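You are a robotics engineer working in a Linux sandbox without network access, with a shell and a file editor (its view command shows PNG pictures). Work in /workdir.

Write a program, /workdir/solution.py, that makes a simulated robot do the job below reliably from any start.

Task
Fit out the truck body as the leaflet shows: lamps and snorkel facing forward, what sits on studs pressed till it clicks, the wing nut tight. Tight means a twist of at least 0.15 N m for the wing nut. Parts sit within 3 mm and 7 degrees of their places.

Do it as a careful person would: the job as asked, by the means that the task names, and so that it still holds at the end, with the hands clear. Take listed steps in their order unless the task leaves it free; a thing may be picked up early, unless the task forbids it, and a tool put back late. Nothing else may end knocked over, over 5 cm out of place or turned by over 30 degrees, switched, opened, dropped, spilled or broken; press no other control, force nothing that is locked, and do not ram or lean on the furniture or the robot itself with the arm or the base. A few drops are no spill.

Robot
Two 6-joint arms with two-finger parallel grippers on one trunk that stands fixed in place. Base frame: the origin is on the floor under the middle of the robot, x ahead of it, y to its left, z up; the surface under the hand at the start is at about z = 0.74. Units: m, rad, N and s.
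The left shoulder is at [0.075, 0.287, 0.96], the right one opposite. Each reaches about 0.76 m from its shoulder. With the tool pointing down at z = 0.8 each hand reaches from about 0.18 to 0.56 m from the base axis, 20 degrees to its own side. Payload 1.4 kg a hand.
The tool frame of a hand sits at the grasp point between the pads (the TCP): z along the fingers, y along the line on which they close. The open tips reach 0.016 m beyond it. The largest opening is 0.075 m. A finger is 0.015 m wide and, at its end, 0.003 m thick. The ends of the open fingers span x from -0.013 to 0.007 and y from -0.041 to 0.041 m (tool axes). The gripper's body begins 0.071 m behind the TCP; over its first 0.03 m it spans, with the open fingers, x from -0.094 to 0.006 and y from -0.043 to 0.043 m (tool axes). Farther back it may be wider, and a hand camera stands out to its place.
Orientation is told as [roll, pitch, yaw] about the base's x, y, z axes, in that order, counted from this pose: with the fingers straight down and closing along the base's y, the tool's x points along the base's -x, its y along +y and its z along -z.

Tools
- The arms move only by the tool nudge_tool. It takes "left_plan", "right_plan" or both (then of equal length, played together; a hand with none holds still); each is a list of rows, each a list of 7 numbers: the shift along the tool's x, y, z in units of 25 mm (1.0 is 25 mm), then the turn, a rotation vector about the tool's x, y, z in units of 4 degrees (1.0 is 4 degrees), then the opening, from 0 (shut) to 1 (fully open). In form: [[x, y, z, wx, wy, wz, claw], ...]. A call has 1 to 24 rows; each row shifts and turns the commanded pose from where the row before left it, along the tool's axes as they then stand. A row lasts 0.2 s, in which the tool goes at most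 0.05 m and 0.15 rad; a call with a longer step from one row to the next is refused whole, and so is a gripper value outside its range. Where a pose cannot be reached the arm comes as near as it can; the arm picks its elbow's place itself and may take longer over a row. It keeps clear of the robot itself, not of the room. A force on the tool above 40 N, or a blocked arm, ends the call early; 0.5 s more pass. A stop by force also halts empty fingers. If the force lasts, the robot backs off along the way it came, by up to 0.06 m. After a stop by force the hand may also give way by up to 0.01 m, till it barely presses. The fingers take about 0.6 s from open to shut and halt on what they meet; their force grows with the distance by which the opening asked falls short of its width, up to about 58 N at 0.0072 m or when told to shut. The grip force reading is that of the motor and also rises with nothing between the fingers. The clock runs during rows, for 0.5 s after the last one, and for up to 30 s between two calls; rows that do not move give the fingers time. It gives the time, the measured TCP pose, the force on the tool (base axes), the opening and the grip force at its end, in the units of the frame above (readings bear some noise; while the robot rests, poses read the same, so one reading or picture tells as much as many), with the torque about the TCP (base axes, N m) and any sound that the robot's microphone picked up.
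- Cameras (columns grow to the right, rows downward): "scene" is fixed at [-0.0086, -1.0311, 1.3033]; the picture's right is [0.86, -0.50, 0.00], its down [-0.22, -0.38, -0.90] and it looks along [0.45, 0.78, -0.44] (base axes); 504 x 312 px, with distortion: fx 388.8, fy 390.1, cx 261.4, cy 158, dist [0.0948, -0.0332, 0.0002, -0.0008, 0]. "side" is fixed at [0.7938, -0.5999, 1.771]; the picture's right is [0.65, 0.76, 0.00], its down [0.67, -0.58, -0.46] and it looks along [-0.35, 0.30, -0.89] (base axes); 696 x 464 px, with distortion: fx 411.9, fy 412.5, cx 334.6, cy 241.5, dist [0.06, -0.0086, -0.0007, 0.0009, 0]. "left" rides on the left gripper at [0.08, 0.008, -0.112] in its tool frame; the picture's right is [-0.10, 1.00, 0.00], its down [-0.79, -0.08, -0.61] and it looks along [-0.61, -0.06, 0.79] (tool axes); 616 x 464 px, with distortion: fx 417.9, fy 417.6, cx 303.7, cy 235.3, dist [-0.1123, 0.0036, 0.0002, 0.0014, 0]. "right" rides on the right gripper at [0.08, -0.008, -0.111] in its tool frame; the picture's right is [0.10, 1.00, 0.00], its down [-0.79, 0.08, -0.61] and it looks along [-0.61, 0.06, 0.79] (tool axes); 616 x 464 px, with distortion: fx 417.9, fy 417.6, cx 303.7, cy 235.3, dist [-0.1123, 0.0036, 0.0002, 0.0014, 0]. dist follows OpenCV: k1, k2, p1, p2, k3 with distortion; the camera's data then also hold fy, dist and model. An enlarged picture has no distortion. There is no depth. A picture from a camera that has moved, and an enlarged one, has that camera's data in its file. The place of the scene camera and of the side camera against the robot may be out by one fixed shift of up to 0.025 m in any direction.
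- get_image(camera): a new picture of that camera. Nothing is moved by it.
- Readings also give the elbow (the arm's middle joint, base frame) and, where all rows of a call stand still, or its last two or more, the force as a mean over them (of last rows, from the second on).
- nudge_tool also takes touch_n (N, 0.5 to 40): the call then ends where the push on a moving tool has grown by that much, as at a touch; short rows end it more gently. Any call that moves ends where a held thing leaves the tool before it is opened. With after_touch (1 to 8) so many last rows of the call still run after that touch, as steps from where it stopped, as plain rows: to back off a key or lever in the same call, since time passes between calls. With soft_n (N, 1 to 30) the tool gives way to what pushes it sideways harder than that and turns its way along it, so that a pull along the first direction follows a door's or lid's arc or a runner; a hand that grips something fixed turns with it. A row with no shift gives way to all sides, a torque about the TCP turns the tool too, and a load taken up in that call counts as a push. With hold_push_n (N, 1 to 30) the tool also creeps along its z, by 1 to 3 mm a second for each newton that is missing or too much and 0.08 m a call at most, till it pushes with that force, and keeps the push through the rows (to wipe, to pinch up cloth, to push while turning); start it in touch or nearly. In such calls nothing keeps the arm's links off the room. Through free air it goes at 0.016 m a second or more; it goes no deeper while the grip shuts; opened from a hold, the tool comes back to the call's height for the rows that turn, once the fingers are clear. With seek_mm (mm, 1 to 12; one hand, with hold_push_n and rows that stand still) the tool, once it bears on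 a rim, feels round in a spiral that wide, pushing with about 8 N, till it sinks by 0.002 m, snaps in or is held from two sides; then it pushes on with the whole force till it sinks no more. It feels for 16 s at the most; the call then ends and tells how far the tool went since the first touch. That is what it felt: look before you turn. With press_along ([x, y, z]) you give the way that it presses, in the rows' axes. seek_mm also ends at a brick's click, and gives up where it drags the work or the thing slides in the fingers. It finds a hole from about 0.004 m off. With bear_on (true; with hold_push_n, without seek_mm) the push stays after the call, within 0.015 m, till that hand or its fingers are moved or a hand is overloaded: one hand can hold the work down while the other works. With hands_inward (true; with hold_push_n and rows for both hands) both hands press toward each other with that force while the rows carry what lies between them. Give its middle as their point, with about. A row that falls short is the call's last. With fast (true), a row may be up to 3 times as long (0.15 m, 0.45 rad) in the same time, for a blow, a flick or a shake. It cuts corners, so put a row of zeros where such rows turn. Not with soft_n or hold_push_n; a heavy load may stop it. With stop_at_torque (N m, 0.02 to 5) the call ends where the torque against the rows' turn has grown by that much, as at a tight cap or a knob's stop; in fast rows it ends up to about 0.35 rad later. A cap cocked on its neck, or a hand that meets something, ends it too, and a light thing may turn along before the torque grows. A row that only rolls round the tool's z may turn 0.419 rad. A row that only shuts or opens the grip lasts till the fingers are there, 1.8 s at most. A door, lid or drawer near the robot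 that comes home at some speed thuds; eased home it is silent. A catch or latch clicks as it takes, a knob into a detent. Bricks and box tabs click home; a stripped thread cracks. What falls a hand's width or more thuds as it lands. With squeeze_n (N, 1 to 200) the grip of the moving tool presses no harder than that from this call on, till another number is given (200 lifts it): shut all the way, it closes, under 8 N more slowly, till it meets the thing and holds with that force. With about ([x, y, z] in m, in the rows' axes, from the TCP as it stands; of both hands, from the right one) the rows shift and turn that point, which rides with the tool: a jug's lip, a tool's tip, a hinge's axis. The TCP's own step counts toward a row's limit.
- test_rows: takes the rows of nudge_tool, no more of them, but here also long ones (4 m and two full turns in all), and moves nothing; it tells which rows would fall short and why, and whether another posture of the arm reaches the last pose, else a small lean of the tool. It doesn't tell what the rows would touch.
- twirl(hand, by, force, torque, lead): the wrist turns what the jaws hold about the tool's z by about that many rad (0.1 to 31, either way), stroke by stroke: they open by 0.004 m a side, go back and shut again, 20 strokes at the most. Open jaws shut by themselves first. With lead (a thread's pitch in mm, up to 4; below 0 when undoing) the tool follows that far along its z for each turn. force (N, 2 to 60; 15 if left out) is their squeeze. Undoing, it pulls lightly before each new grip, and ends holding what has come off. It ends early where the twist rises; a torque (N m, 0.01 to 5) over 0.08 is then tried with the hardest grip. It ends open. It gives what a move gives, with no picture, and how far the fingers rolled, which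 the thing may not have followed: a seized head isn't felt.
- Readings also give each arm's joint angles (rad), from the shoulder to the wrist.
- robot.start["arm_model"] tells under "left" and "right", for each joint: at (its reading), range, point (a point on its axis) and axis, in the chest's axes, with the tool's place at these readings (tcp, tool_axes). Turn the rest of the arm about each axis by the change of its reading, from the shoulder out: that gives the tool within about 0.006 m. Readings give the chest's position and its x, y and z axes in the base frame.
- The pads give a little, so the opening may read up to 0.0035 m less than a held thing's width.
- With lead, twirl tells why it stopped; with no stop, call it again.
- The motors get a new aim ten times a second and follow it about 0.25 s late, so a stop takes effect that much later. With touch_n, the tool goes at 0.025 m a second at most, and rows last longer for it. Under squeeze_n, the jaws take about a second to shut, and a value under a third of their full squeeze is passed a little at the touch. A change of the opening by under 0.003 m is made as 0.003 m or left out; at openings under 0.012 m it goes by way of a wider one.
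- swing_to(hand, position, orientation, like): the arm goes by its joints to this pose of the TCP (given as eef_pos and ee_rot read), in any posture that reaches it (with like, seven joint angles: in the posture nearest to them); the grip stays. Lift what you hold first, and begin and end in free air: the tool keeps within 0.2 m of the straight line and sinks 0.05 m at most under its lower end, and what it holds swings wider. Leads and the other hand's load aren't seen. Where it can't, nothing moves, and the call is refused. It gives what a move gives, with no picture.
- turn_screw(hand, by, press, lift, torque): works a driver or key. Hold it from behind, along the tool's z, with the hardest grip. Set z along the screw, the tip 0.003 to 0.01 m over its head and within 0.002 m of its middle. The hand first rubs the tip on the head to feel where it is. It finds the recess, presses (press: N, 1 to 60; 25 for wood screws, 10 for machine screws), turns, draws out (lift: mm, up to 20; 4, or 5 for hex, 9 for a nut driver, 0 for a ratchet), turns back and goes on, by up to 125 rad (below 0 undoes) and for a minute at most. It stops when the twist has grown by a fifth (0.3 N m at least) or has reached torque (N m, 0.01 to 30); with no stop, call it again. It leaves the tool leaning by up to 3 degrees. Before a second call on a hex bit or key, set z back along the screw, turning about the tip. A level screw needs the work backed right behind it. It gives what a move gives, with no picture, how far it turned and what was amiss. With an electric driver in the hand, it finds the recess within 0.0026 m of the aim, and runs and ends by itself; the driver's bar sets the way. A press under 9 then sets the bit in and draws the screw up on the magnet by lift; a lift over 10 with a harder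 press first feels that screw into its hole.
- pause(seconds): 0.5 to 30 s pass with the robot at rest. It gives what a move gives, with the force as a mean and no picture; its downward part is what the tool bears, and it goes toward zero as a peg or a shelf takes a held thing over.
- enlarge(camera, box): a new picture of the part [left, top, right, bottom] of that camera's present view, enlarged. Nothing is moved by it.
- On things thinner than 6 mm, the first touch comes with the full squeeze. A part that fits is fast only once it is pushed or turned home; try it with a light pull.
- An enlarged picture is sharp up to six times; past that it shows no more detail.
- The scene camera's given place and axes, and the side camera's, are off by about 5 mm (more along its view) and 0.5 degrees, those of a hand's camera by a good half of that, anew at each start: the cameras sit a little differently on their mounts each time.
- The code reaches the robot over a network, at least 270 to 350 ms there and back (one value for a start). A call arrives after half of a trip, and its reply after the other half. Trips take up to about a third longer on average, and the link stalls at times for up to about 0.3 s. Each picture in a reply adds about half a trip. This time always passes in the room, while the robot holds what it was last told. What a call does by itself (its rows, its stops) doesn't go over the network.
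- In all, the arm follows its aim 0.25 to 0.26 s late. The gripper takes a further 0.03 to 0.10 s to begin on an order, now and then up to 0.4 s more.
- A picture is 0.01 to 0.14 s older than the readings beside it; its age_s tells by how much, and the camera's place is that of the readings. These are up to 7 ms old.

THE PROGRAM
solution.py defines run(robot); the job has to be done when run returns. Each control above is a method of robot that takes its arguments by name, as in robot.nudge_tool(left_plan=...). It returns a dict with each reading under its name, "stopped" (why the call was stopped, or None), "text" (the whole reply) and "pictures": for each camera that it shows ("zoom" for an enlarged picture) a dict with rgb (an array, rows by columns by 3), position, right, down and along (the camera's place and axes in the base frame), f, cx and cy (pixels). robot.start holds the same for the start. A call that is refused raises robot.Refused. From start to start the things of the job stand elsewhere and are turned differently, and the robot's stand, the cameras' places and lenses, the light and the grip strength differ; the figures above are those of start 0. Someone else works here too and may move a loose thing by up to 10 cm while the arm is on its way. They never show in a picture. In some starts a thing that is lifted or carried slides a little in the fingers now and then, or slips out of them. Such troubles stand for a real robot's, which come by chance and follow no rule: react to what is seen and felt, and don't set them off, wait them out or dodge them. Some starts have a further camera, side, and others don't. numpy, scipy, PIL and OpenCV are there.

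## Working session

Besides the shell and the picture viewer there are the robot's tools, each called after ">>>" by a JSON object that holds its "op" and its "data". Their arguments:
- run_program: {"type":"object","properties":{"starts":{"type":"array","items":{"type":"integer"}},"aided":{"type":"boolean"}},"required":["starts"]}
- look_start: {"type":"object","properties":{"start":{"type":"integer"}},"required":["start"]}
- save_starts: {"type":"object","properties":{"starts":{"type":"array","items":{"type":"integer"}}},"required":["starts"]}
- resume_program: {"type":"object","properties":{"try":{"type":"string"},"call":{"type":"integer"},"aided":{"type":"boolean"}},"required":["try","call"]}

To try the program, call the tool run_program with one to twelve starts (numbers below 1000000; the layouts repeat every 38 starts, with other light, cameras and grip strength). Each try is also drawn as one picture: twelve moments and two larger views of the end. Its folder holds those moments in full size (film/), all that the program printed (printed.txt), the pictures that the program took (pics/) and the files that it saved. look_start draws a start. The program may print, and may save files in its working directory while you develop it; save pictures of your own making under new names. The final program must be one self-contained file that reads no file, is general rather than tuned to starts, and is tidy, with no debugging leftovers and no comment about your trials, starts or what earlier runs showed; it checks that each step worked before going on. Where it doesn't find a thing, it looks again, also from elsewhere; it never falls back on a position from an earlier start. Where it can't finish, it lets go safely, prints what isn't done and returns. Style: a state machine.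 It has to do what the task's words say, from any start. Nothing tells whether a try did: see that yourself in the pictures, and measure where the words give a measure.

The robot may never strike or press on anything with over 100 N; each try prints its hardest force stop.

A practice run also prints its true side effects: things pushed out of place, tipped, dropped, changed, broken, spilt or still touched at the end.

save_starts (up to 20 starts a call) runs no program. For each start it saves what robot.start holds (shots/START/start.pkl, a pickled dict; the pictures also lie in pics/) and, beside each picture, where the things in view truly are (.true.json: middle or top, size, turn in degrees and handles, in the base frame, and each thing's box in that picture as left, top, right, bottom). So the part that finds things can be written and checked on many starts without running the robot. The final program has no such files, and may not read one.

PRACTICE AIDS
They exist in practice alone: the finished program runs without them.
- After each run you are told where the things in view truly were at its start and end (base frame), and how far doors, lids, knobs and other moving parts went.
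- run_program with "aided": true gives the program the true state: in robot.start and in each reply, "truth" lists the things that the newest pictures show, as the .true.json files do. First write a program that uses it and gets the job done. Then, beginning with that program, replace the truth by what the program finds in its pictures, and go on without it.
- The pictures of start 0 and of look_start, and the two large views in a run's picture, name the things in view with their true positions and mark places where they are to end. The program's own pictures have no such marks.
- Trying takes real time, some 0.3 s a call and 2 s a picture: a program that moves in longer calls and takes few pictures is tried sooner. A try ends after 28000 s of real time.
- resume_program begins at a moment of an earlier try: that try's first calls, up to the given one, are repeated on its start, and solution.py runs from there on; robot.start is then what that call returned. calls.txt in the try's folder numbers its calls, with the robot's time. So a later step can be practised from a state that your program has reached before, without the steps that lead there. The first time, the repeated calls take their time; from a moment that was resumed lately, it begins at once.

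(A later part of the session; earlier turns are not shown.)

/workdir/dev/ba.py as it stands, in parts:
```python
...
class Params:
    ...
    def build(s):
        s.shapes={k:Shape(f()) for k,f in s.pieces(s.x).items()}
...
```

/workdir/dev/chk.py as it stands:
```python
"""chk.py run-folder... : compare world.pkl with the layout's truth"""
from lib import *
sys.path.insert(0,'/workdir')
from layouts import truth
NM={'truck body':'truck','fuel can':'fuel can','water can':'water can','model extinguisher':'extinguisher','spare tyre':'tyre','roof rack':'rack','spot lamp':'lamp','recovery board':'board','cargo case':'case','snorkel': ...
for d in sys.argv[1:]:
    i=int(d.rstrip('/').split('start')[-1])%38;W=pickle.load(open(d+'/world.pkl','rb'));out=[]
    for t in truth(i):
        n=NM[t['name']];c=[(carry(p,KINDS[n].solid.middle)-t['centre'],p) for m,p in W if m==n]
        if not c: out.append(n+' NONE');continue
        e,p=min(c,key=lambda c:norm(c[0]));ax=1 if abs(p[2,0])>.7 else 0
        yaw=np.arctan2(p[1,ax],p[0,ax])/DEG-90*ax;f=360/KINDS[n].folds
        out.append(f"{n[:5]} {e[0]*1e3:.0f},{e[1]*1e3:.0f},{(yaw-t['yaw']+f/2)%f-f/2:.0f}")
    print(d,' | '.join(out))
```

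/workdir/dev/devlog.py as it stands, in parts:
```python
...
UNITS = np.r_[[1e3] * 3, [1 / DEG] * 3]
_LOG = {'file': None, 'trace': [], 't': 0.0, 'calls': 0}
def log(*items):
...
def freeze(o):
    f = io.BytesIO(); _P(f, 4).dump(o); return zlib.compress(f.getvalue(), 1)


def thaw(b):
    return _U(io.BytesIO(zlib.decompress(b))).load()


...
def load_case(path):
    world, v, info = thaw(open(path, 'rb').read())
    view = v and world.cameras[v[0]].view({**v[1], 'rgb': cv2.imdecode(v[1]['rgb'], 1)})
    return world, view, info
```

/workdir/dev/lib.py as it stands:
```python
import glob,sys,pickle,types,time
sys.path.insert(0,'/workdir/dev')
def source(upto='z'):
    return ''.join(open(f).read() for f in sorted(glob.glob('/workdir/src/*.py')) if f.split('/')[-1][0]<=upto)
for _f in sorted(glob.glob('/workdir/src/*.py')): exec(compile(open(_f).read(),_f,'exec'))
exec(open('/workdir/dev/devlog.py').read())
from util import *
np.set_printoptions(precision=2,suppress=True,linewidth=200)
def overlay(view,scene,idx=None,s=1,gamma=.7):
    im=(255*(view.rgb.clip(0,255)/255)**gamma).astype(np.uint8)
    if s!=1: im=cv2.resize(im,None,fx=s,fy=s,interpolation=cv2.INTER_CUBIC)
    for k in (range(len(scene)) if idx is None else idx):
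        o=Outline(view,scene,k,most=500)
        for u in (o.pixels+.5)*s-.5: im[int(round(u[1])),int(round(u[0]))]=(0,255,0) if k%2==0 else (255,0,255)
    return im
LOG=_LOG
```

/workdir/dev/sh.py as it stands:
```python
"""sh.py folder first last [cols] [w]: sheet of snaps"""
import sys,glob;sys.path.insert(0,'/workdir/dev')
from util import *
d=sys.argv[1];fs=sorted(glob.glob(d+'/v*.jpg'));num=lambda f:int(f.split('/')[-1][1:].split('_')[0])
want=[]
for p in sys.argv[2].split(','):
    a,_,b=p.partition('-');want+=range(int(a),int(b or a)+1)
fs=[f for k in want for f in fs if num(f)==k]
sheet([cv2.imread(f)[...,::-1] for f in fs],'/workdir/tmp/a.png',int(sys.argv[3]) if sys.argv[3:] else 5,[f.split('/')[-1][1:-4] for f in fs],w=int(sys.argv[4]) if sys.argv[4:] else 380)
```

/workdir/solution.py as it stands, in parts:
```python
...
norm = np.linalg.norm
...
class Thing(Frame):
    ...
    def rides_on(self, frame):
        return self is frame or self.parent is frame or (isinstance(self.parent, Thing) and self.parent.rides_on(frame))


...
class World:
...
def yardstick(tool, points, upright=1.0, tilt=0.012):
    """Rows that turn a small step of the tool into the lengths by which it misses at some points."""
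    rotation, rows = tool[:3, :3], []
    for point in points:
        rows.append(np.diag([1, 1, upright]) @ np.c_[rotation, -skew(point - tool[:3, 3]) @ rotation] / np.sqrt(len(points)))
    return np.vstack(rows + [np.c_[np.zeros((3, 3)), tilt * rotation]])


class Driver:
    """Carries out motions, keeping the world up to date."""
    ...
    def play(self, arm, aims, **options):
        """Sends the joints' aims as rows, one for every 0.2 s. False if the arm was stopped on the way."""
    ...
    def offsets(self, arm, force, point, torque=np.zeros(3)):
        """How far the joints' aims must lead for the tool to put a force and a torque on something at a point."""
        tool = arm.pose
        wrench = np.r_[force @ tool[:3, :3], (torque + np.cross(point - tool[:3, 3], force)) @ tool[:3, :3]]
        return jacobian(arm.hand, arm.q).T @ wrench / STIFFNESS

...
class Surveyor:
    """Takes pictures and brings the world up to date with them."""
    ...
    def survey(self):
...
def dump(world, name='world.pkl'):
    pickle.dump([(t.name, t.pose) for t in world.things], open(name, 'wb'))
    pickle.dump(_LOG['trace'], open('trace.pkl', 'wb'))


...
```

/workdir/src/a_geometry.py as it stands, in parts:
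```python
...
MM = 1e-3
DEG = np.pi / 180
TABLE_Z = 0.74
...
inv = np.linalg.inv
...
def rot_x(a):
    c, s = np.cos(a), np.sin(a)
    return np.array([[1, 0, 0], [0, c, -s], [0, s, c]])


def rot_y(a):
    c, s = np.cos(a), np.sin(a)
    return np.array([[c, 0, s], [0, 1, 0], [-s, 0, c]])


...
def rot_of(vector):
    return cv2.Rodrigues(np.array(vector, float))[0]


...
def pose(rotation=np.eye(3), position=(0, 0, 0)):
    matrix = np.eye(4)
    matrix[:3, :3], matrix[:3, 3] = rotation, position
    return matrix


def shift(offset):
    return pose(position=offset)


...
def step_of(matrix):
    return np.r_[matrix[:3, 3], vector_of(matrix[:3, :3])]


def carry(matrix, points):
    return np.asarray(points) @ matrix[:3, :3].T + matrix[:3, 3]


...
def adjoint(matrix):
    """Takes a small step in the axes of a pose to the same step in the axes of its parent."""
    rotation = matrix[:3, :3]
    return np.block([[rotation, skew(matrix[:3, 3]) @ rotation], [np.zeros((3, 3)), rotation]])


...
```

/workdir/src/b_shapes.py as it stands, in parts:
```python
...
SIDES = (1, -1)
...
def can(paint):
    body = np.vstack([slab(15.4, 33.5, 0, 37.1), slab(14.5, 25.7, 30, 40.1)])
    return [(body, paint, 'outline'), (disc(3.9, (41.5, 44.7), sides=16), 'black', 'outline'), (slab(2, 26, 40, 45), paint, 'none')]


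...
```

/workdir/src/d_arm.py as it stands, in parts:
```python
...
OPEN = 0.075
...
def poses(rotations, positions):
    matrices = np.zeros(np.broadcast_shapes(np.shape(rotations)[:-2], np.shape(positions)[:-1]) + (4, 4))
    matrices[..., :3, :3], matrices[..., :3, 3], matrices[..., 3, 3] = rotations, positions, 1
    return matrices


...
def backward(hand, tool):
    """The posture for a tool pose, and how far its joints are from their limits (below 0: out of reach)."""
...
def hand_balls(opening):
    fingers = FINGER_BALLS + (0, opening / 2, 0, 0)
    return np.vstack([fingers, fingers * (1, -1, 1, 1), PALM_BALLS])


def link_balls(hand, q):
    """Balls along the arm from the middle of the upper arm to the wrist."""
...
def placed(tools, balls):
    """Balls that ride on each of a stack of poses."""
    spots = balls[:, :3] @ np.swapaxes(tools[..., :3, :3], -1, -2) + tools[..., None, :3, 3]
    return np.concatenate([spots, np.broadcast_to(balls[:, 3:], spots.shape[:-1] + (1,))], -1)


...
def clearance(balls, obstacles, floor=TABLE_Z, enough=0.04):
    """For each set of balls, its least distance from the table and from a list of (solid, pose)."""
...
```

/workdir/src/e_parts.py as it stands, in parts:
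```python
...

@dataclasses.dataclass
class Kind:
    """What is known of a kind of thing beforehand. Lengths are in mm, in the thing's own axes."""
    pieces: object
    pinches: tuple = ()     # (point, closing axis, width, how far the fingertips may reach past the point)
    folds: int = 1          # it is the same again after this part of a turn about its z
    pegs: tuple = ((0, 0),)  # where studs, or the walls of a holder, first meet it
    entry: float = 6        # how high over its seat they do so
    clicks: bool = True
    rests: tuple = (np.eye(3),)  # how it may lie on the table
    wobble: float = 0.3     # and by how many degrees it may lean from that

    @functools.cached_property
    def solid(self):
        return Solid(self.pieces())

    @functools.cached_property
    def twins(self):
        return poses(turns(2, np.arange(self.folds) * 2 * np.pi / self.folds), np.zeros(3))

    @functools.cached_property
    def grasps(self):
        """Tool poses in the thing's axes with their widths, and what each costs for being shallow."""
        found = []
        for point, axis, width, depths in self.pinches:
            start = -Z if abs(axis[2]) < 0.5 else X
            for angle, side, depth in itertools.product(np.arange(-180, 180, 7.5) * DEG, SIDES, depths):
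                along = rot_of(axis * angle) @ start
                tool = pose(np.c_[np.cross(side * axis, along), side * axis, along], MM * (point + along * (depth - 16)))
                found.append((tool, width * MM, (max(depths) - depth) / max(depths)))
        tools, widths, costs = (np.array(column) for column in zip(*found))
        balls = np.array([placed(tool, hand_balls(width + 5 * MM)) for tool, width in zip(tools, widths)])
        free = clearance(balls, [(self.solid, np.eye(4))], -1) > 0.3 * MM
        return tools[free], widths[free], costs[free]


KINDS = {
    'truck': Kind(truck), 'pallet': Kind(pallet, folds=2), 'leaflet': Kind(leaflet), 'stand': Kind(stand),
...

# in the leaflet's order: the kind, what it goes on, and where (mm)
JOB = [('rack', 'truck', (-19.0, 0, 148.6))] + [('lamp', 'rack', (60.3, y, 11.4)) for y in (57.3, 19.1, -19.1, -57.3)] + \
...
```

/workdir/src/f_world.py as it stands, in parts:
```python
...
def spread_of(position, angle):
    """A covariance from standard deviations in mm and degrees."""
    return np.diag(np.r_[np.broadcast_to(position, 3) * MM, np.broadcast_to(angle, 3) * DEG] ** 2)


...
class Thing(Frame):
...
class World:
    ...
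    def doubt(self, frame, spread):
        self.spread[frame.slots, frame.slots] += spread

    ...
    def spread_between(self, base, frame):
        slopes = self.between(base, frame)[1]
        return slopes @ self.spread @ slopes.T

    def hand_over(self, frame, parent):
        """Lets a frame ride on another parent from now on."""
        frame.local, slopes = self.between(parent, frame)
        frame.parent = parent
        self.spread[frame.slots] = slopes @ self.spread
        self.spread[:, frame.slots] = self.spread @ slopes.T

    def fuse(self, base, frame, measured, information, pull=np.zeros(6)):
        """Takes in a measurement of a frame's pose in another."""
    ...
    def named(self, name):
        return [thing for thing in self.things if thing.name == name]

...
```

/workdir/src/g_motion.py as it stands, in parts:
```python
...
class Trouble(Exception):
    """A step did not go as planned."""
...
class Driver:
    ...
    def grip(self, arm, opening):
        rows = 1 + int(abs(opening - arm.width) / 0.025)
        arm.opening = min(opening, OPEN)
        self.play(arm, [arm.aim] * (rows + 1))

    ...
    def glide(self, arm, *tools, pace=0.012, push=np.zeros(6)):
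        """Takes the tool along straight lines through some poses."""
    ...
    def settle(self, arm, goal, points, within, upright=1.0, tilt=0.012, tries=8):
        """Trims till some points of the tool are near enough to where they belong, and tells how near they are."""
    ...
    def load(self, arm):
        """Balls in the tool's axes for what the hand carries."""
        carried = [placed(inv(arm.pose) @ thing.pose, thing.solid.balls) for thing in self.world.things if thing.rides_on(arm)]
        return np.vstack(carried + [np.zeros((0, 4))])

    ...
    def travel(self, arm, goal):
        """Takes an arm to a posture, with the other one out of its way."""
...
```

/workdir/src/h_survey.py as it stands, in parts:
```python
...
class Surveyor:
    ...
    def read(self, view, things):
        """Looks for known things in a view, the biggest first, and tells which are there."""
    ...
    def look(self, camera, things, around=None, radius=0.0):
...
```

View /workdir/tmp/a.png

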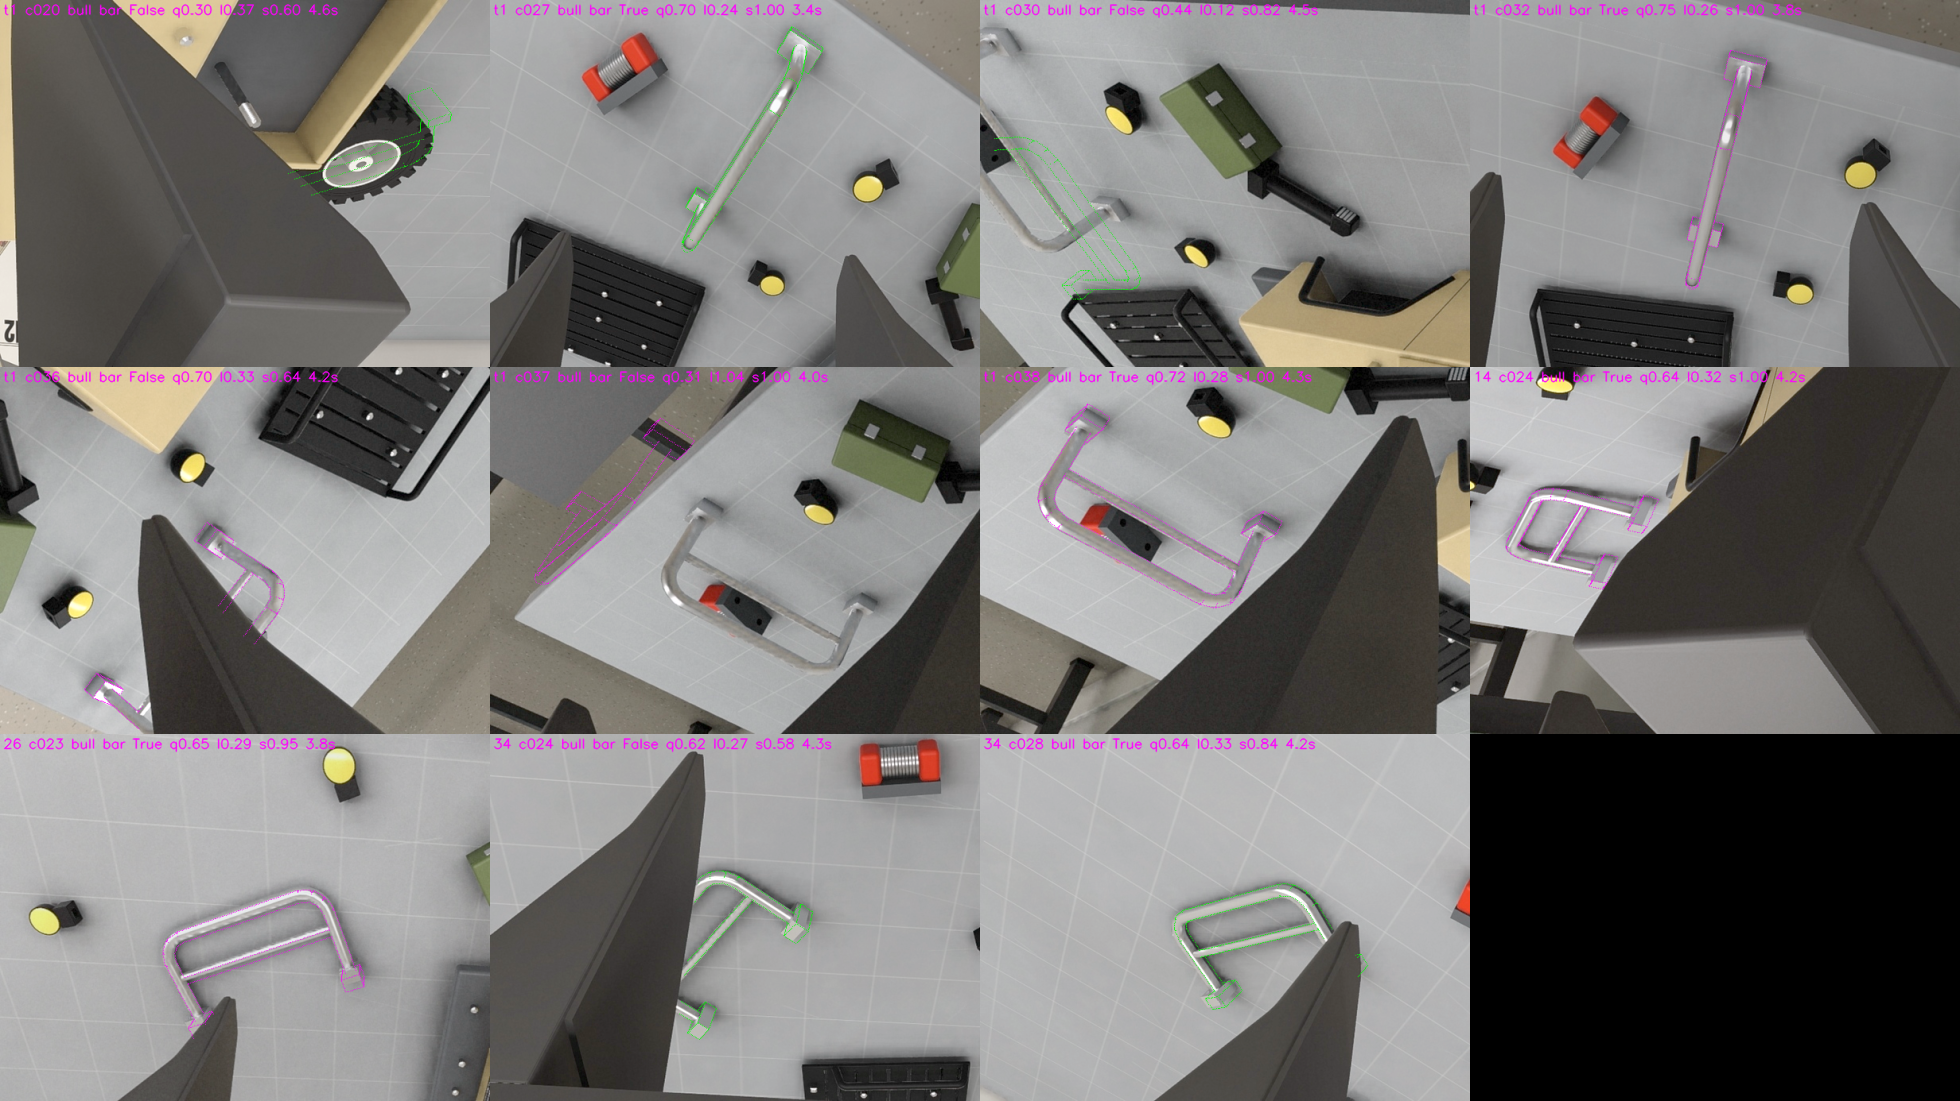

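```bash
cd /workdir; python - <<'E'
p='/workdir/src/e_parts.py';s=open(p).read()
a=s.index("    @functools.cached_property\n    def grasps");b=s.index("KINDS = {")
s=s[:a]+'''    @functools.cached_property
    def grasps(self):
        """Every way to hold the thing that keeps the hand off the rest of it."""
        found = []
        for pinch in self.pinches:
            start = -Z if abs(pinch.axis[2]) < 0.01 else X
            for angle, side, depth in itertools.product(np.arange(-180, 180, 7.5) * DEG, SIDES, pinch.depths):
                along, across = rot_of(pinch.axis * angle) @ start, side * pinch.axis
                tool = pose(np.c_[np.cross(across, along), across, along], MM * (pinch.point + along * (depth - 16)))
                found.append(Grasp(pinch, tool, pinch.width * MM, pinch.cost + 1 - depth / max(pinch.depths)))
        free = clearance(np.array([grasp.sweep(5 * MM) for grasp in found]), [(self.solid, np.eye(4))], -1) > 0.3 * MM
        return [grasp for grasp, good in zip(found, free) if good]

    @functools.cached_property
    def tools(self):
        return np.array([grasp.tool for grasp in self.grasps])

    @functools.cached_property
    def sweeps(self):
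        return np.array([grasp.sweep(6 * MM) for grasp in self.grasps], np.float32)


'''+s[b:]
s=s.replace('''@dataclasses.dataclass
class Kind:''','''@dataclasses.dataclass
class Pinch:
    """Where the fingers can close on a thing (mm, in its own axes)."""
    point: tuple
    axis: np.ndarray
    width: float
    depths: tuple   # how far the fingertips may reach past the point
    cost: float = 0.0


@dataclasses.dataclass
class Grasp:
    pinch: Pinch
    tool: np.ndarray
    width: float
    cost: float

    def sweep(self, wider):
        """Balls for the space that the hand needs to get there with its fingers so much wider than the thing."""
        balls = hand_balls(min(self.width + wider, OPEN))
        tips = balls[(balls[:, 2] > 0.01) | (balls[:, 3] > 0.02)]
        return placed(self.tool, np.vstack([balls] + [tips - (0, 0, back, 0) for back in (0.006, 0.012, 0.02, 0.03, 0.04)]))


@dataclasses.dataclass
class Kind:''').replace("    pinches: tuple = ()     # (point, closing axis, width, how far the fingertips may reach past the point)\n","    pinches: tuple = ()\n")
a=s.index("KINDS = {");b=s.index("# in the leaflet's order")
s=s[:a]+'''def can_kind(paint):
    return Kind(lambda: can(paint), (Pinch((0, 0, 31), Y, 33.5, (8, 5)), Pinch((0, 0, 33), X, 15.4, (8, 5))), 2, ((0, 17), (0, -17)), 14, False)


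UPRIGHT = np.eye(3)
KINDS = {
    'truck': Kind(truck), 'pallet': Kind(pallet, folds=2), 'leaflet': Kind(leaflet), 'stand': Kind(stand),
    'rack': Kind(rack, [Pinch((x, side * 77.1, 27.9), Y, 5.4, (12, 8), abs(x) / 40) for x in (-25, 0, 22) for side in SIDES],
                 pegs=((42, 48), (42, -48), (-42, 58), (-42, -58))),
    'lamp': Kind(lamp, [Pinch((2.5, 0, 18.6), rot_x(a * DEG) @ Y, 20, (7, 5, 3), abs(a) / 40) for a in (0, 15, -15, 30, -30)],
                 rests=(rot_y(-90 * DEG), UPRIGHT)),
    'board': Kind(board, (Pinch((0, 0, 5), Y, 28, (3.5, 2, 0.5)),), 2, ((29, 0), (-29, 0))),
    'case': Kind(case, (Pinch((0, 0, 21), Y, 35, (10, 6)), Pinch((0, 0, 21), X, 57, (10, 6))), 2, ((16, 0), (-16, 0))),
    'snorkel': Kind(snorkel, [Pinch((0, 0, z), axis, 11.4, (7, 4), cost) for z, cost in ((22, 0), (42, 0.2)) for axis in (X, Y)] +
                    [Pinch((0, 0, 63), Y, 10.4, (10, 6), 0.2)], rests=(rot_x(93 * DEG), rot_x(-93 * DEG), UPRIGHT), wobble=1),
    'winch': Kind(winch, (Pinch((0, 0, 18), Y, 46, (9, 5)), Pinch((0, 0, 17), X, 18, (7, 5), 0.3)), 2, ((0, 14), (0, -14)),
                  rests=(rot_y(93 * DEG), UPRIGHT), wobble=1),
    'bull bar': Kind(bull_bar, [Pinch((0, 0, 72), X, 8, (10, 6))] + [Pinch((0, side * 62, 28), Y, 8, (6, 3), 1) for side in SIDES],
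                     2, ((0, 62), (0, -62)), rests=(rot_y(96 * DEG), UPRIGHT)),
    'water can': can_kind('blue'), 'fuel can': can_kind('red'),
    'cooler': Kind(cooler, (Pinch((0, 0, 28), Y, 50.5, (10, 6)), Pinch((0, 0, 28), X, 35, (10, 6))), 2, ((0, 14), (0, -14))),
    'extinguisher': Kind(extinguisher, (Pinch((0, 0, 28), Y, 13.6, (8, 5)),), 24, entry=14, clicks=False),
    'tyre': Kind(tyre, (Pinch((0, 0, 29), Y, 15.2, (6, 4), 0.5), Pinch((0, 34.5, 27), Y, 23.5, (7, 4))), 24, entry=42, clicks=False),
    'nut': Kind(wing_nut, (Pinch((0, 0, 14), Y, 32, (6, 4, 2)),), 2, entry=8, clicks=False, rests=(rot_y(95 * DEG), UPRIGHT), wobble=8),
}

'''+s[b:]
s=s.replace("    rests: tuple = (np.eye(3),)  # how it may lie on the table","    rests: tuple = (np.eye(3),)  # how it can lie on the table")
open(p,'w').write(s)
E
cat > src/i_plan.py <<'E'


# ---------------------------------------------------------------- choosing hands, grasps and ways round

BACK_OFF = 0.04


def lean(tools):
    return np.arccos(np.clip(-tools[..., 2, 2], -1, 1))


def strain(arm, tools, rise):
    """What it costs an arm to work at each of some tool poses: infinite where it cannot get there, back off and rise."""
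    costs = np.full(len(tools), np.inf)
    near = np.flatnonzero(backward(arm.hand, tools)[1] > -0.12)
    if len(near):
        at = tools[near]
        postures, margins = arm.posture(np.stack([at, at @ shift(-BACK_OFF * Z), shift(rise * Z) @ at], 1))
        margins = (margins + (0, 0.03, 0.03)).min(1)
        smooth = np.abs(postures - postures[:, :1]).max((1, 2)) < 0.6
        costs[near] = np.where((margins > 0.06) & smooth, np.clip(1.3 - margins / 0.2, 0, None), np.inf)
    return costs


def tightness(kind, place, obstacles, which):
    """What it costs to squeeze in between other things for some of a kind's grasps."""
    balls = kind.sweeps[which].copy()
    balls[..., :3] = carry(place, balls[..., :3])
    balls[..., 3] *= 1.15
    room = np.minimum(clearance(balls, obstacles, 0, 0.004), 0.002 + (balls[..., 2] - balls[..., 3]).min(-1) - TABLE_Z)
    low = (balls[..., 2] - balls[..., 3]).min(-1) < TABLE_Z + 0.8 * MM
    return np.where((room > 0.6 * MM) & ~low, 1 - room / 0.004, np.inf)


class Planner:
    def __init__(self, world):
        self.world, self.arms, self.random = world, list(world.arms.values()), np.random.default_rng(0)

    def efforts(self, kind, place, obstacles, seated=False, wanted=True):
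        """For each arm and grasp, what it costs to take or leave a thing at a pose."""
        tools = place @ kind.tools
        rise = 0.02 + seated * kind.entry * MM
        costs = np.full((len(self.arms), len(tools)), np.inf)
        for row, arm, which in zip(costs, self.arms, wanted & np.tile(lean(tools) < 80 * DEG, (len(self.arms), 1))):
            row[which] = strain(arm, tools[which], rise)
        which = np.flatnonzero(np.isfinite(costs).any(0))
        if len(which):
            costs[:, which] += tightness(kind, place, obstacles, which) + (lean(tools[which]) / ((42 if seated else 70) * DEG)) ** 2
            for row, arm in zip(costs, self.arms):
                which = np.flatnonzero(np.isfinite(row))
                row[which] += np.where(clearance(link_balls(arm.hand, backward(arm.hand, tools[which])[0]), obstacles[:-1]) > 0.012, 0, np.inf)
        return costs

    def direct(self, thing, places):
        """The best arm and grasp to take a thing to one of some seats, that seat's number, and the cost."""
        kind, obstacles = thing.kind, self.world.obstacles(thing)
        taking = self.efforts(kind, thing.pose, obstacles) + [grasp.cost for grasp in kind.grasps]
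        totals = np.array([taking + self.efforts(kind, place, obstacles, True, np.isfinite(taking)) for place in places])
        seat, arm, grasp = np.unravel_index(totals.argmin(), totals.shape)
        return self.arms[arm], kind.grasps[grasp], seat, totals.min()
E
cat > src/j_hands.py <<'E'


# ---------------------------------------------------------------- taking, leaving and fitting things

class Handler:
    def __init__(self, surveyor):
        self.surveyor, self.driver, self.world = surveyor, surveyor.driver, surveyor.world

    def go(self, arm, tool):
        posture, margin = arm.posture(tool)
        if margin < 0:
            raise Trouble(f'the {arm.hand} arm cannot reach there')
        self.driver.travel(arm, posture)

    def watch(self, arm, things, around=None, radius=0.0):
        return self.surveyor.look(self.world.cameras[arm.hand], things, around, radius)

    def opening_for(self, thing, grasp):
        """As wide as the neighbours allow."""
        obstacles = self.world.obstacles()
        widers = np.array([6, 9, 13, 18, 24]) * MM
        rooms = clearance(placed_sets(thing.pose, np.array([grasp.sweep(wider) for wider in widers])), obstacles, 0)
        return np.clip(grasp.width + widers[(rooms + 0.05 * widers).argmax()], 0.013, OPEN)

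    def pick(self, arm, thing, grasp):
        def goal(back):
            return thing.pose @ grasp.tool @ shift(-back * Z)
        log('PICK', thing.name, arm.hand, grasp.pinch, 'lean', lean(goal(0)) / DEG)  # dev
        self.driver.grip(arm, self.opening_for(thing, grasp))
        self.go(arm, goal(BACK_OFF))
        self.watch(arm, self.world.things)
        if not self.watch(arm, [thing], thing.middle, 1.5 * thing.solid.radius).get(thing):
            raise Trouble(f'the {thing.name} is not where it was')
        for back, within in ((0.017, 1.2 * MM), (0, 0.7 * MM)):
            self.driver.glide(arm, goal(back))
            self.watch(arm, [thing], thing.middle, 1.5 * thing.solid.radius)
            self.driver.settle(arm, goal(back), [carry(arm.pose, 0.012 * Z)], within, tilt=0.02)
        self.driver.grip(arm, 0)
        log('  shut', arm.width / MM, 'of', grasp.width / MM, self.driver.reply[arm.hand + '_finger_force'], step_of(inv(goal(0)) @ arm.pose) * UNITS)  # dev
        if not -4.5 * MM < arm.width - grasp.width < 3 * MM:
            raise Trouble(f'the fingers missed the {thing.name}')
        self.world.hand_over(thing, arm)
        arm.held = thing
        about = adjoint(inv(thing.local) @ shift(carry(thing.local, np.multiply(grasp.pinch.point, MM))))
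        self.world.doubt(thing, about @ spread_of((0.3, 3, 0.3), (3, 1.5, 3)) @ about.T)
        self.world.fuse(arm, thing, inv(grasp.tool), inv(about @ spread_of((100, 0.3, 100), (3, 90, 3)) @ about.T))
        self.driver.glide(arm, shift(0.02 * Z) @ arm.pose)
        if not self.watch(arm, [thing], thing.middle, 1.3 * thing.solid.radius).get(thing):
            raise Trouble(f'the {thing.name} did not come along')
        log('  in hand', step_of(thing.local @ grasp.tool) * UNITS, np.sqrt(np.diag(self.world.spread_between(arm, thing))) * UNITS)  # dev

    def release(self, arm, parent, wider=6 * MM):
        thing, arm.held = arm.held, None
        self.world.hand_over(thing, parent)
        self.driver.grip(arm, max(arm.width + 2 * MM + wider, 0.013))
        self.world.doubt(thing, spread_of(1, 1.5))
        self.driver.glide(arm, arm.pose @ shift(-BACK_OFF * Z))
E
python - <<'E'
p='/workdir/src/d_arm.py';s=open(p).read()
s=s.replace('''    """Balls that ride on each of a stack of poses."""
    spots = balls[:, :3] @ np.swapaxes(tools[..., :3, :3], -1, -2) + tools[..., None, :3, 3]
    return np.concatenate([spots, np.broadcast_to(balls[:, 3:], spots.shape[:-1] + (1,))], -1)''','''    """Sets of balls that ride on poses."""
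    spots = balls[..., :3] @ np.swapaxes(tools[..., :3, :3], -1, -2) + tools[..., None, :3, 3]
    return np.concatenate([spots, np.broadcast_to(balls[..., 3:], spots.shape[:-1] + (1,))], -1)''')
open(p,'w').write(s)
p='/workdir/src/j_hands.py';s=open(p).read()
s=s.replace('placed_sets','placed');open(p,'w').write(s)
p='/workdir/src/i_plan.py';s=open(p).read()
a=s.index("    balls = kind.sweeps[which].copy()");b=s.index("class Planner")
s=s[:a]+'''    balls = placed(place, kind.sweeps[which]) * (1, 1, 1, 1.15)
    room = clearance(balls, obstacles, TABLE_Z + 0.2 * MM, 0.003)
    return np.where(room > 0.6 * MM, 1 - room / 0.003, np.inf)


'''+s[b:]
open(p,'w').write(s)
E
cat > dev/t7.py <<'E'
from lib import *
import os;os.chdir('/workdir/tmp')
def world_of(d):
    W=load_case(sorted(glob.glob('/workdir/'+d+'/c*.z'))[-1])[0]
    P=pickle.load(open('/workdir/'+d+'/world.pkl','rb'))
    for n,p in P[len(W.things):]: Thing(W,n,p,spread_of(1,1))
    return W
if __name__=='__main__':
  for n,k in KINDS.items():
    if k.pinches: t0=time.time();print(n,len(k.grasps),k.sweeps.shape,round(time.time()-t0,1),end='; ')
  for d in sys.argv[1:]:
    W=world_of(d);P=Planner(W);tr=W.named('truck')[0];print('\n',d)
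    for n,b,at in JOB:
        c=[t for t in W.named(n) if not t.done]
        if not c: continue
        t=c[0];base=W.named(b)[0];t0=time.time();places=base.pose@shift(np.multiply(at,MM))@t.kind.twins
        arm,g,k,cost=P.direct(t,places)
        print(f'{n} {arm.hand} {cost:.1f} lean {lean(t.pose@g.tool)/DEG:.0f}/{lean(places[k]@g.tool)/DEG:.0f} {time.time()-t0:.1f}s',end=' | ')
        t.done=True;t.local=places[k]
E
export OMP_NUM_THREADS=1; python dev/t7.py runs/017_start{1,14,26,34}
```

```text
rack 494 (494, 335, 4) 0.6; lamp 1054 (1054, 335, 4) 0.3; board 288 (288, 335, 4) 0.1; case 384 (384, 335, 4) 0.1; snorkel 554 (554, 335, 4) 0.2; winch 384 (384, 335, 4) 0.1; bull bar 251 (251, 335, 4) 0.2; water can 384 (384, 335, 4) 0.1; fuel can 384 (384, 335, 4) 0.1; cooler 384 (384, 335, 4) 0.2; extinguisher 192 (192, 335, 4) 0.1; tyre 40 (40, 335, 4) 0.3; nut 288 (288, 335, 4) 0.1; 
 runs/017_start1
rack left inf lean 104/105 0.2s | lamp left inf lean 90/180 0.0s | lamp right 3.0 lean 37/54 0.0s | lamp right 3.7 lean 30/61 0.0s | lamp left inf lean 90/180 0.0s | board left inf lean 179/180 0.0s | board right 1.1 lean 8/8 0.0s | case left inf lean 180/180 0.0s | snorkel left inf lean 27/120 0.0s | winch left inf lean 87/180 0.0s | water can left 0.0 lean 7/7 0.0s | fuel can left 0.0 lean 0/0 0.0s | cooler left inf lean 180/180 0.0s | extinguisher left 0.0 lean 8/7 0.2s | tyre left 0.8 lean 22/22 0.1s | nut left inf lean 90/180 0.0s | 
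 runs/017_start14
rack right 0.4 lean 21/23 0.0s | lamp left inf lean 90/180 0.1s | lamp left inf lean 90/180 0.0s | lamp left inf lean 90/180 0.0s | lamp right 3.0 lean 45/47 0.0s | board left inf lean 179/180 0.0s | board right 1.2 lean 8/8 0.0s | case left inf lean 180/180 0.0s | snorkel left inf lean 28/120 0.0s | winch left inf lean 87/180 0.0s | bull bar left inf lean 84/165 0.0s | water can right 0.0 lean 0/0 0.0s | fuel can left inf lean 180/180 0.0s | cooler left 0.7 lean 30/30 0.0s | extinguisher left 0.4 lean 23/22 0.1s | tyre left inf lean 53/52 0.0s | nut left 3.0 lean 36/52 0.0s | 
 runs/017_start26
rack left inf lean 104/105 0.0s | lamp right 3.6 lean 37/58 0.0s | lamp right 2.5 lean 38/53 0.0s | lamp left inf lean 90/180 0.0s | lamp right 2.6 lean 45/47 0.0s | board right 0.8 lean 1/0 0.0s | board right 0.5 lean 0/0 0.0s | case right 0.1 lean 7/8 0.0s | snorkel left inf lean 28/120 0.0s | winch left inf lean 87/180 0.0s | bull bar right 4.6 lean 44/53 0.0s | water can left 0.0 lean 0/0 0.0s | fuel can left 0.0 lean 0/0 0.0s | cooler left 0.7 lean 30/30 0.0s | extinguisher left 0.0 lean 0/0 0.2s | tyre left 0.8 lean 23/22 0.1s | nut left 3.6 lean 37/52 0.0s | 
 runs/017_start34
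rack left inf lean 105/105 0.0s | lamp left 3.3 lean 45/52 0.0s | lamp left inf lean 90/180 0.0s | lamp left inf lean 90/180 0.0s | lamp left inf lean 90/180 0.1s | board left inf lean 180/180 0.0s | board left inf lean 180/180 0.0s | case left inf lean 180/180 0.0s | snorkel left inf lean 27/120 0.0s | winch left inf lean 87/180 0.0s | bull bar left inf lean 84/165 0.0s | water can left inf lean 180/180 0.0s | fuel can left inf lean 180/180 0.0s | cooler left inf lean 180/180 0.0s | extinguisher left inf lean 180/180 0.0s | tyre left inf lean 52/52 0.0s | nut left inf lean 87/180 0.0s | 
```

```bash
cd /workdir; cat >> dev/devlog.py <<'E'


class Counted:
    """The robot, with its calls counted."""
    def __init__(self, robot): self.robot, self.start, self.Refused, self.count = robot, robot.start, robot.Refused, 0
    def __getattr__(self, name):
        def call(**arguments):
            self.count += 1; r = getattr(self.robot, name)(**arguments); _LOG['t'] = r.get('time_s', _LOG['t']); return r
        return call


def checkpoint(driver, tag, extra=None):
    n = getattr(driver.robot, 'count', 0)
    open(f'k{n:04d}_{tag.replace(" ", "")}.z', 'wb').write(freeze((driver.world, n, extra))); log('== checkpoint', n, tag)


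def begin(robot):
    robot = Counted(robot); extra = None
    if 'RESUME' in globals():
        world, robot.count, extra = thaw(base64.b64decode(RESUME))
    else: world = World(robot.start)
    driver = Driver(robot, world); surveyor = Surveyor(driver)
    return world, driver, surveyor, extra


def guarded(function, world):
    import traceback
    t0 = time.process_time()
    try: function()
    except Exception: print(traceback.format_exc()[-700:]); log(traceback.format_exc())
    print('t', _LOG['t'], 'cpu', round(time.process_time() - t0), 'pics', _LOG['calls'])
    pickle.dump([(t.name, t.pose) for t in world.things], open('world.pkl', 'wb')); pickle.dump(_LOG['trace'], open('trace.pkl', 'wb'))
E
cat > build.py <<'E'
"""python build.py [harness.py] [checkpoint.z]: dev build;  python build.py final : stripped build"""
import sys,glob,base64
text=''.join(open(f).read() for f in sorted(glob.glob('/workdir/src/*.py')))
if sys.argv[1:]==['final']: text=''.join(l for l in text.splitlines(True) if not l.rstrip().endswith('# dev'))
else:
    text+=open('/workdir/dev/devlog.py').read()+''.join('\n\n'+open('/workdir/dev/'+f).read() for f in sys.argv[1:] if f.endswith('.py'))
    text+=''.join('\nRESUME = %r\n'%base64.b64encode(open(f,'rb').read()) for f in sys.argv[1:] if f.endswith('.z'))
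compile(text,'solution.py','exec');open('/workdir/solution.py','w').write(text);print(len(text.splitlines()),'lines')
E
cat >> src/j_hands.py <<'E'

    def goal(self, arm, base, seat, height):
        """Where the tool belongs for the held thing to be at some height over its seat."""
        return base.pose @ shift(height * Z) @ seat @ inv(arm.held.local)

    def pegs(self, thing):
        return carry(thing.pose, MM * np.array([(x, y, 0) for x, y in thing.kind.pegs]))

    def study(self, arm, thing, base, afar):
        """Looks at a thing and at what it goes on, from the hand and perhaps from afar."""
        things = [one for one in self.world.things if one is thing or one.rides_on(self.world.named('truck')[0])]
        middle = carry(thing.pose, thing.solid.middle * (1, 1, 0.5))
        seen = self.watch(arm, things, middle, max(1.3 * thing.solid.radius, 0.04))
        for camera in self.world.cameras.values():
            if afar and camera.parent is None:
                self.surveyor.look(camera, things, middle, 1.3 * thing.solid.radius)
        return seen

    def align(self, arm, base, seat, height):
        thing = arm.held
        for attempt in range(4):
            self.study(arm, thing, base, attempt == 0)
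            goal = self.goal(arm, base, seat, height)
            miss = norm(yardstick(arm.pose, self.pegs(thing), 0.3) @ step_of(inv(arm.pose) @ goal))
            log('  align', miss / MM, step_of(inv(base.pose @ seat) @ thing.pose) * UNITS, np.sqrt(np.diag(self.world.spread_between(base, thing))) * UNITS)  # dev
            if miss < 0.45 * MM:
                return
            self.driver.settle(arm, goal, self.pegs(thing), 0.3 * MM, 0.3)
E
cat > dev/e6.py <<'E'
def trial(H, P, thing, base, at, forces=(5, 10, 15, 20, 25, 30)):
    W, D = H.world, H.driver
    seats = shift(np.multiply(at, MM)) @ thing.kind.twins
    arm, grasp, k, cost = P.direct(thing, base.pose @ seats); seat = seats[k]; entry = thing.kind.entry * MM
    if not np.isfinite(cost): log('no direct', thing.name); return
    H.pick(arm, thing, grasp)
    H.go(arm, H.goal(arm, base, seat, entry + 0.02))
    H.watch(arm, W.things); H.study(arm, thing, base, True)
    D.glide(arm, H.goal(arm, base, seat, entry + 0.003))
    H.align(arm, base, seat, entry + 0.002)
    checkpoint(D, thing.name + 'aligned', (seat, arm.hand))
    state = lambda tag: log('  ' + tag, step_of(inv(base.pose @ seat) @ thing.pose) * UNITS, 'F', arm.force, arm.width / MM)
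    for h in np.arange(entry, -0.001, -0.002 if entry < 0.01 else -0.004):
        D.settle(arm, H.goal(arm, base, seat, h), H.pegs(thing), 0.4 * MM, 0.5, tries=2); state(f'down {h / MM:.0f}')
    H.study(arm, thing, base, True); state('seen')
    if thing.kind.clicks:
        rest = arm.aim
        for f in forces:
            D.play(arm, [rest + D.offsets(arm, -f * Z, H.pegs(thing).mean(0))] * 4); state(f'push {f}')
            if 'click' in D.reply['text']: break
        H.study(arm, thing, base, False); state('seen')
        D.play(arm, np.linspace(arm.aim, rest, 4)); state('eased')
    H.release(arm, base); thing.done = True
    H.study(arm, thing, base, True); state('left')
    checkpoint(D, thing.name + 'done')


def run(robot):
    W, D, S, extra = begin(robot); H = Handler(S); P = Planner(W)
    def go():
        if not W.things: S.survey(); checkpoint(D, 'survey')
        truck = W.named('truck')[0]
        trial(H, P, W.named('cooler')[0], truck, JOB[13][2])
        trial(H, P, W.named('water can')[0], truck, JOB[11][2])
        trial(H, P, W.named('extinguisher')[0], truck, JOB[14][2])
        trial(H, P, W.named('rack')[0], truck, JOB[0][2])
    guarded(go, W)
E
python build.py e6.py
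```

```text
2078 lines
```

>>> {"op": "run_program", "data": {"starts": [14]}}

```text
start 14: the program ran to its end; ended at 687 s after 373 calls; force stops 0; side effects: roof rack is still touched; picture: runs/018_start14/film.png
truly, at the start (base frame, m): truck body middle [0.467, -0.247, 0.818], turned -87.0 degrees; fuel can middle [0.628, 0.021, 0.763], turned 53.0 degrees; water can middle [0.315, -0.161, 0.763], turned -80.0 degrees; model extinguisher middle [0.545, 0.228, 0.763], turned 74.0 degrees; spare tyre middle [0.313, 0.284, 0.757], turned 80.0 degrees; roof rack middle [0.546, -0.646, 0.756], turned -160.0 degrees; spot lamp middle [0.253, -0.17, 0.747], turned 170.0 degrees; spot lamp middle [0.263, -0.276, 0.747], turned -32.0 degrees; spot lamp middle [0.289, -0.427, 0.747], turned -64.0 degrees; spot lamp middle [0.296, -0.593, 0.747], turned 5.0 degrees; recovery board middle [0.272, -0.079, 0.756], turned -83.0 degrees; recovery board middle [0.322, -0.072, 0.756], turned -83.0 degrees; cargo case middle [0.309, -0.222, 0.754], turned -171.0 degrees; snorkel middle [0.31, -0.683, 0.748], turned 10.0 degrees; winch middle [0.617, -0.305, 0.751], turned -77.0 degrees; bull bar middle [0.382, -0.65, 0.748], turned -170.0 degrees
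truly, at the end (base frame, m): truck body middle [0.467, -0.247, 0.818], turned -87.0 degrees; fuel can middle [0.628, 0.021, 0.763], turned 53.0 degrees; water can middle [0.407, -0.064, 0.827], turned -87.0 degrees; model extinguisher middle [0.408, -0.092, 0.827], turned -28.0 degrees; spare tyre middle [0.313, 0.284, 0.757], turned 80.0 degrees; roof rack middle [0.453, -0.243, 0.947], turned -87.0 degrees; spot lamp middle [0.253, -0.17, 0.747], turned 170.0 degrees; spot lamp middle [0.263, -0.276, 0.747], turned -32.0 degrees; spot lamp middle [0.289, -0.427, 0.747], turned -64.0 degrees; spot lamp middle [0.296, -0.593, 0.747], turned 5.0 degrees; recovery board middle [0.272, -0.079, 0.756], turned -83.0 degrees; recovery board middle [0.322, -0.072, 0.756], turned -83.0 degrees; cargo case middle [0.309, -0.222, 0.754], turned -171.0 degrees; snorkel middle [0.31, -0.683, 0.748], turned 10.0 degrees; winch middle [0.617, -0.305, 0.751], turned -77.0 degrees; bull bar middle [0.382, -0.65, 0.748], turned -170.0 degrees
t 684.8 cpu 160 pics 133
```

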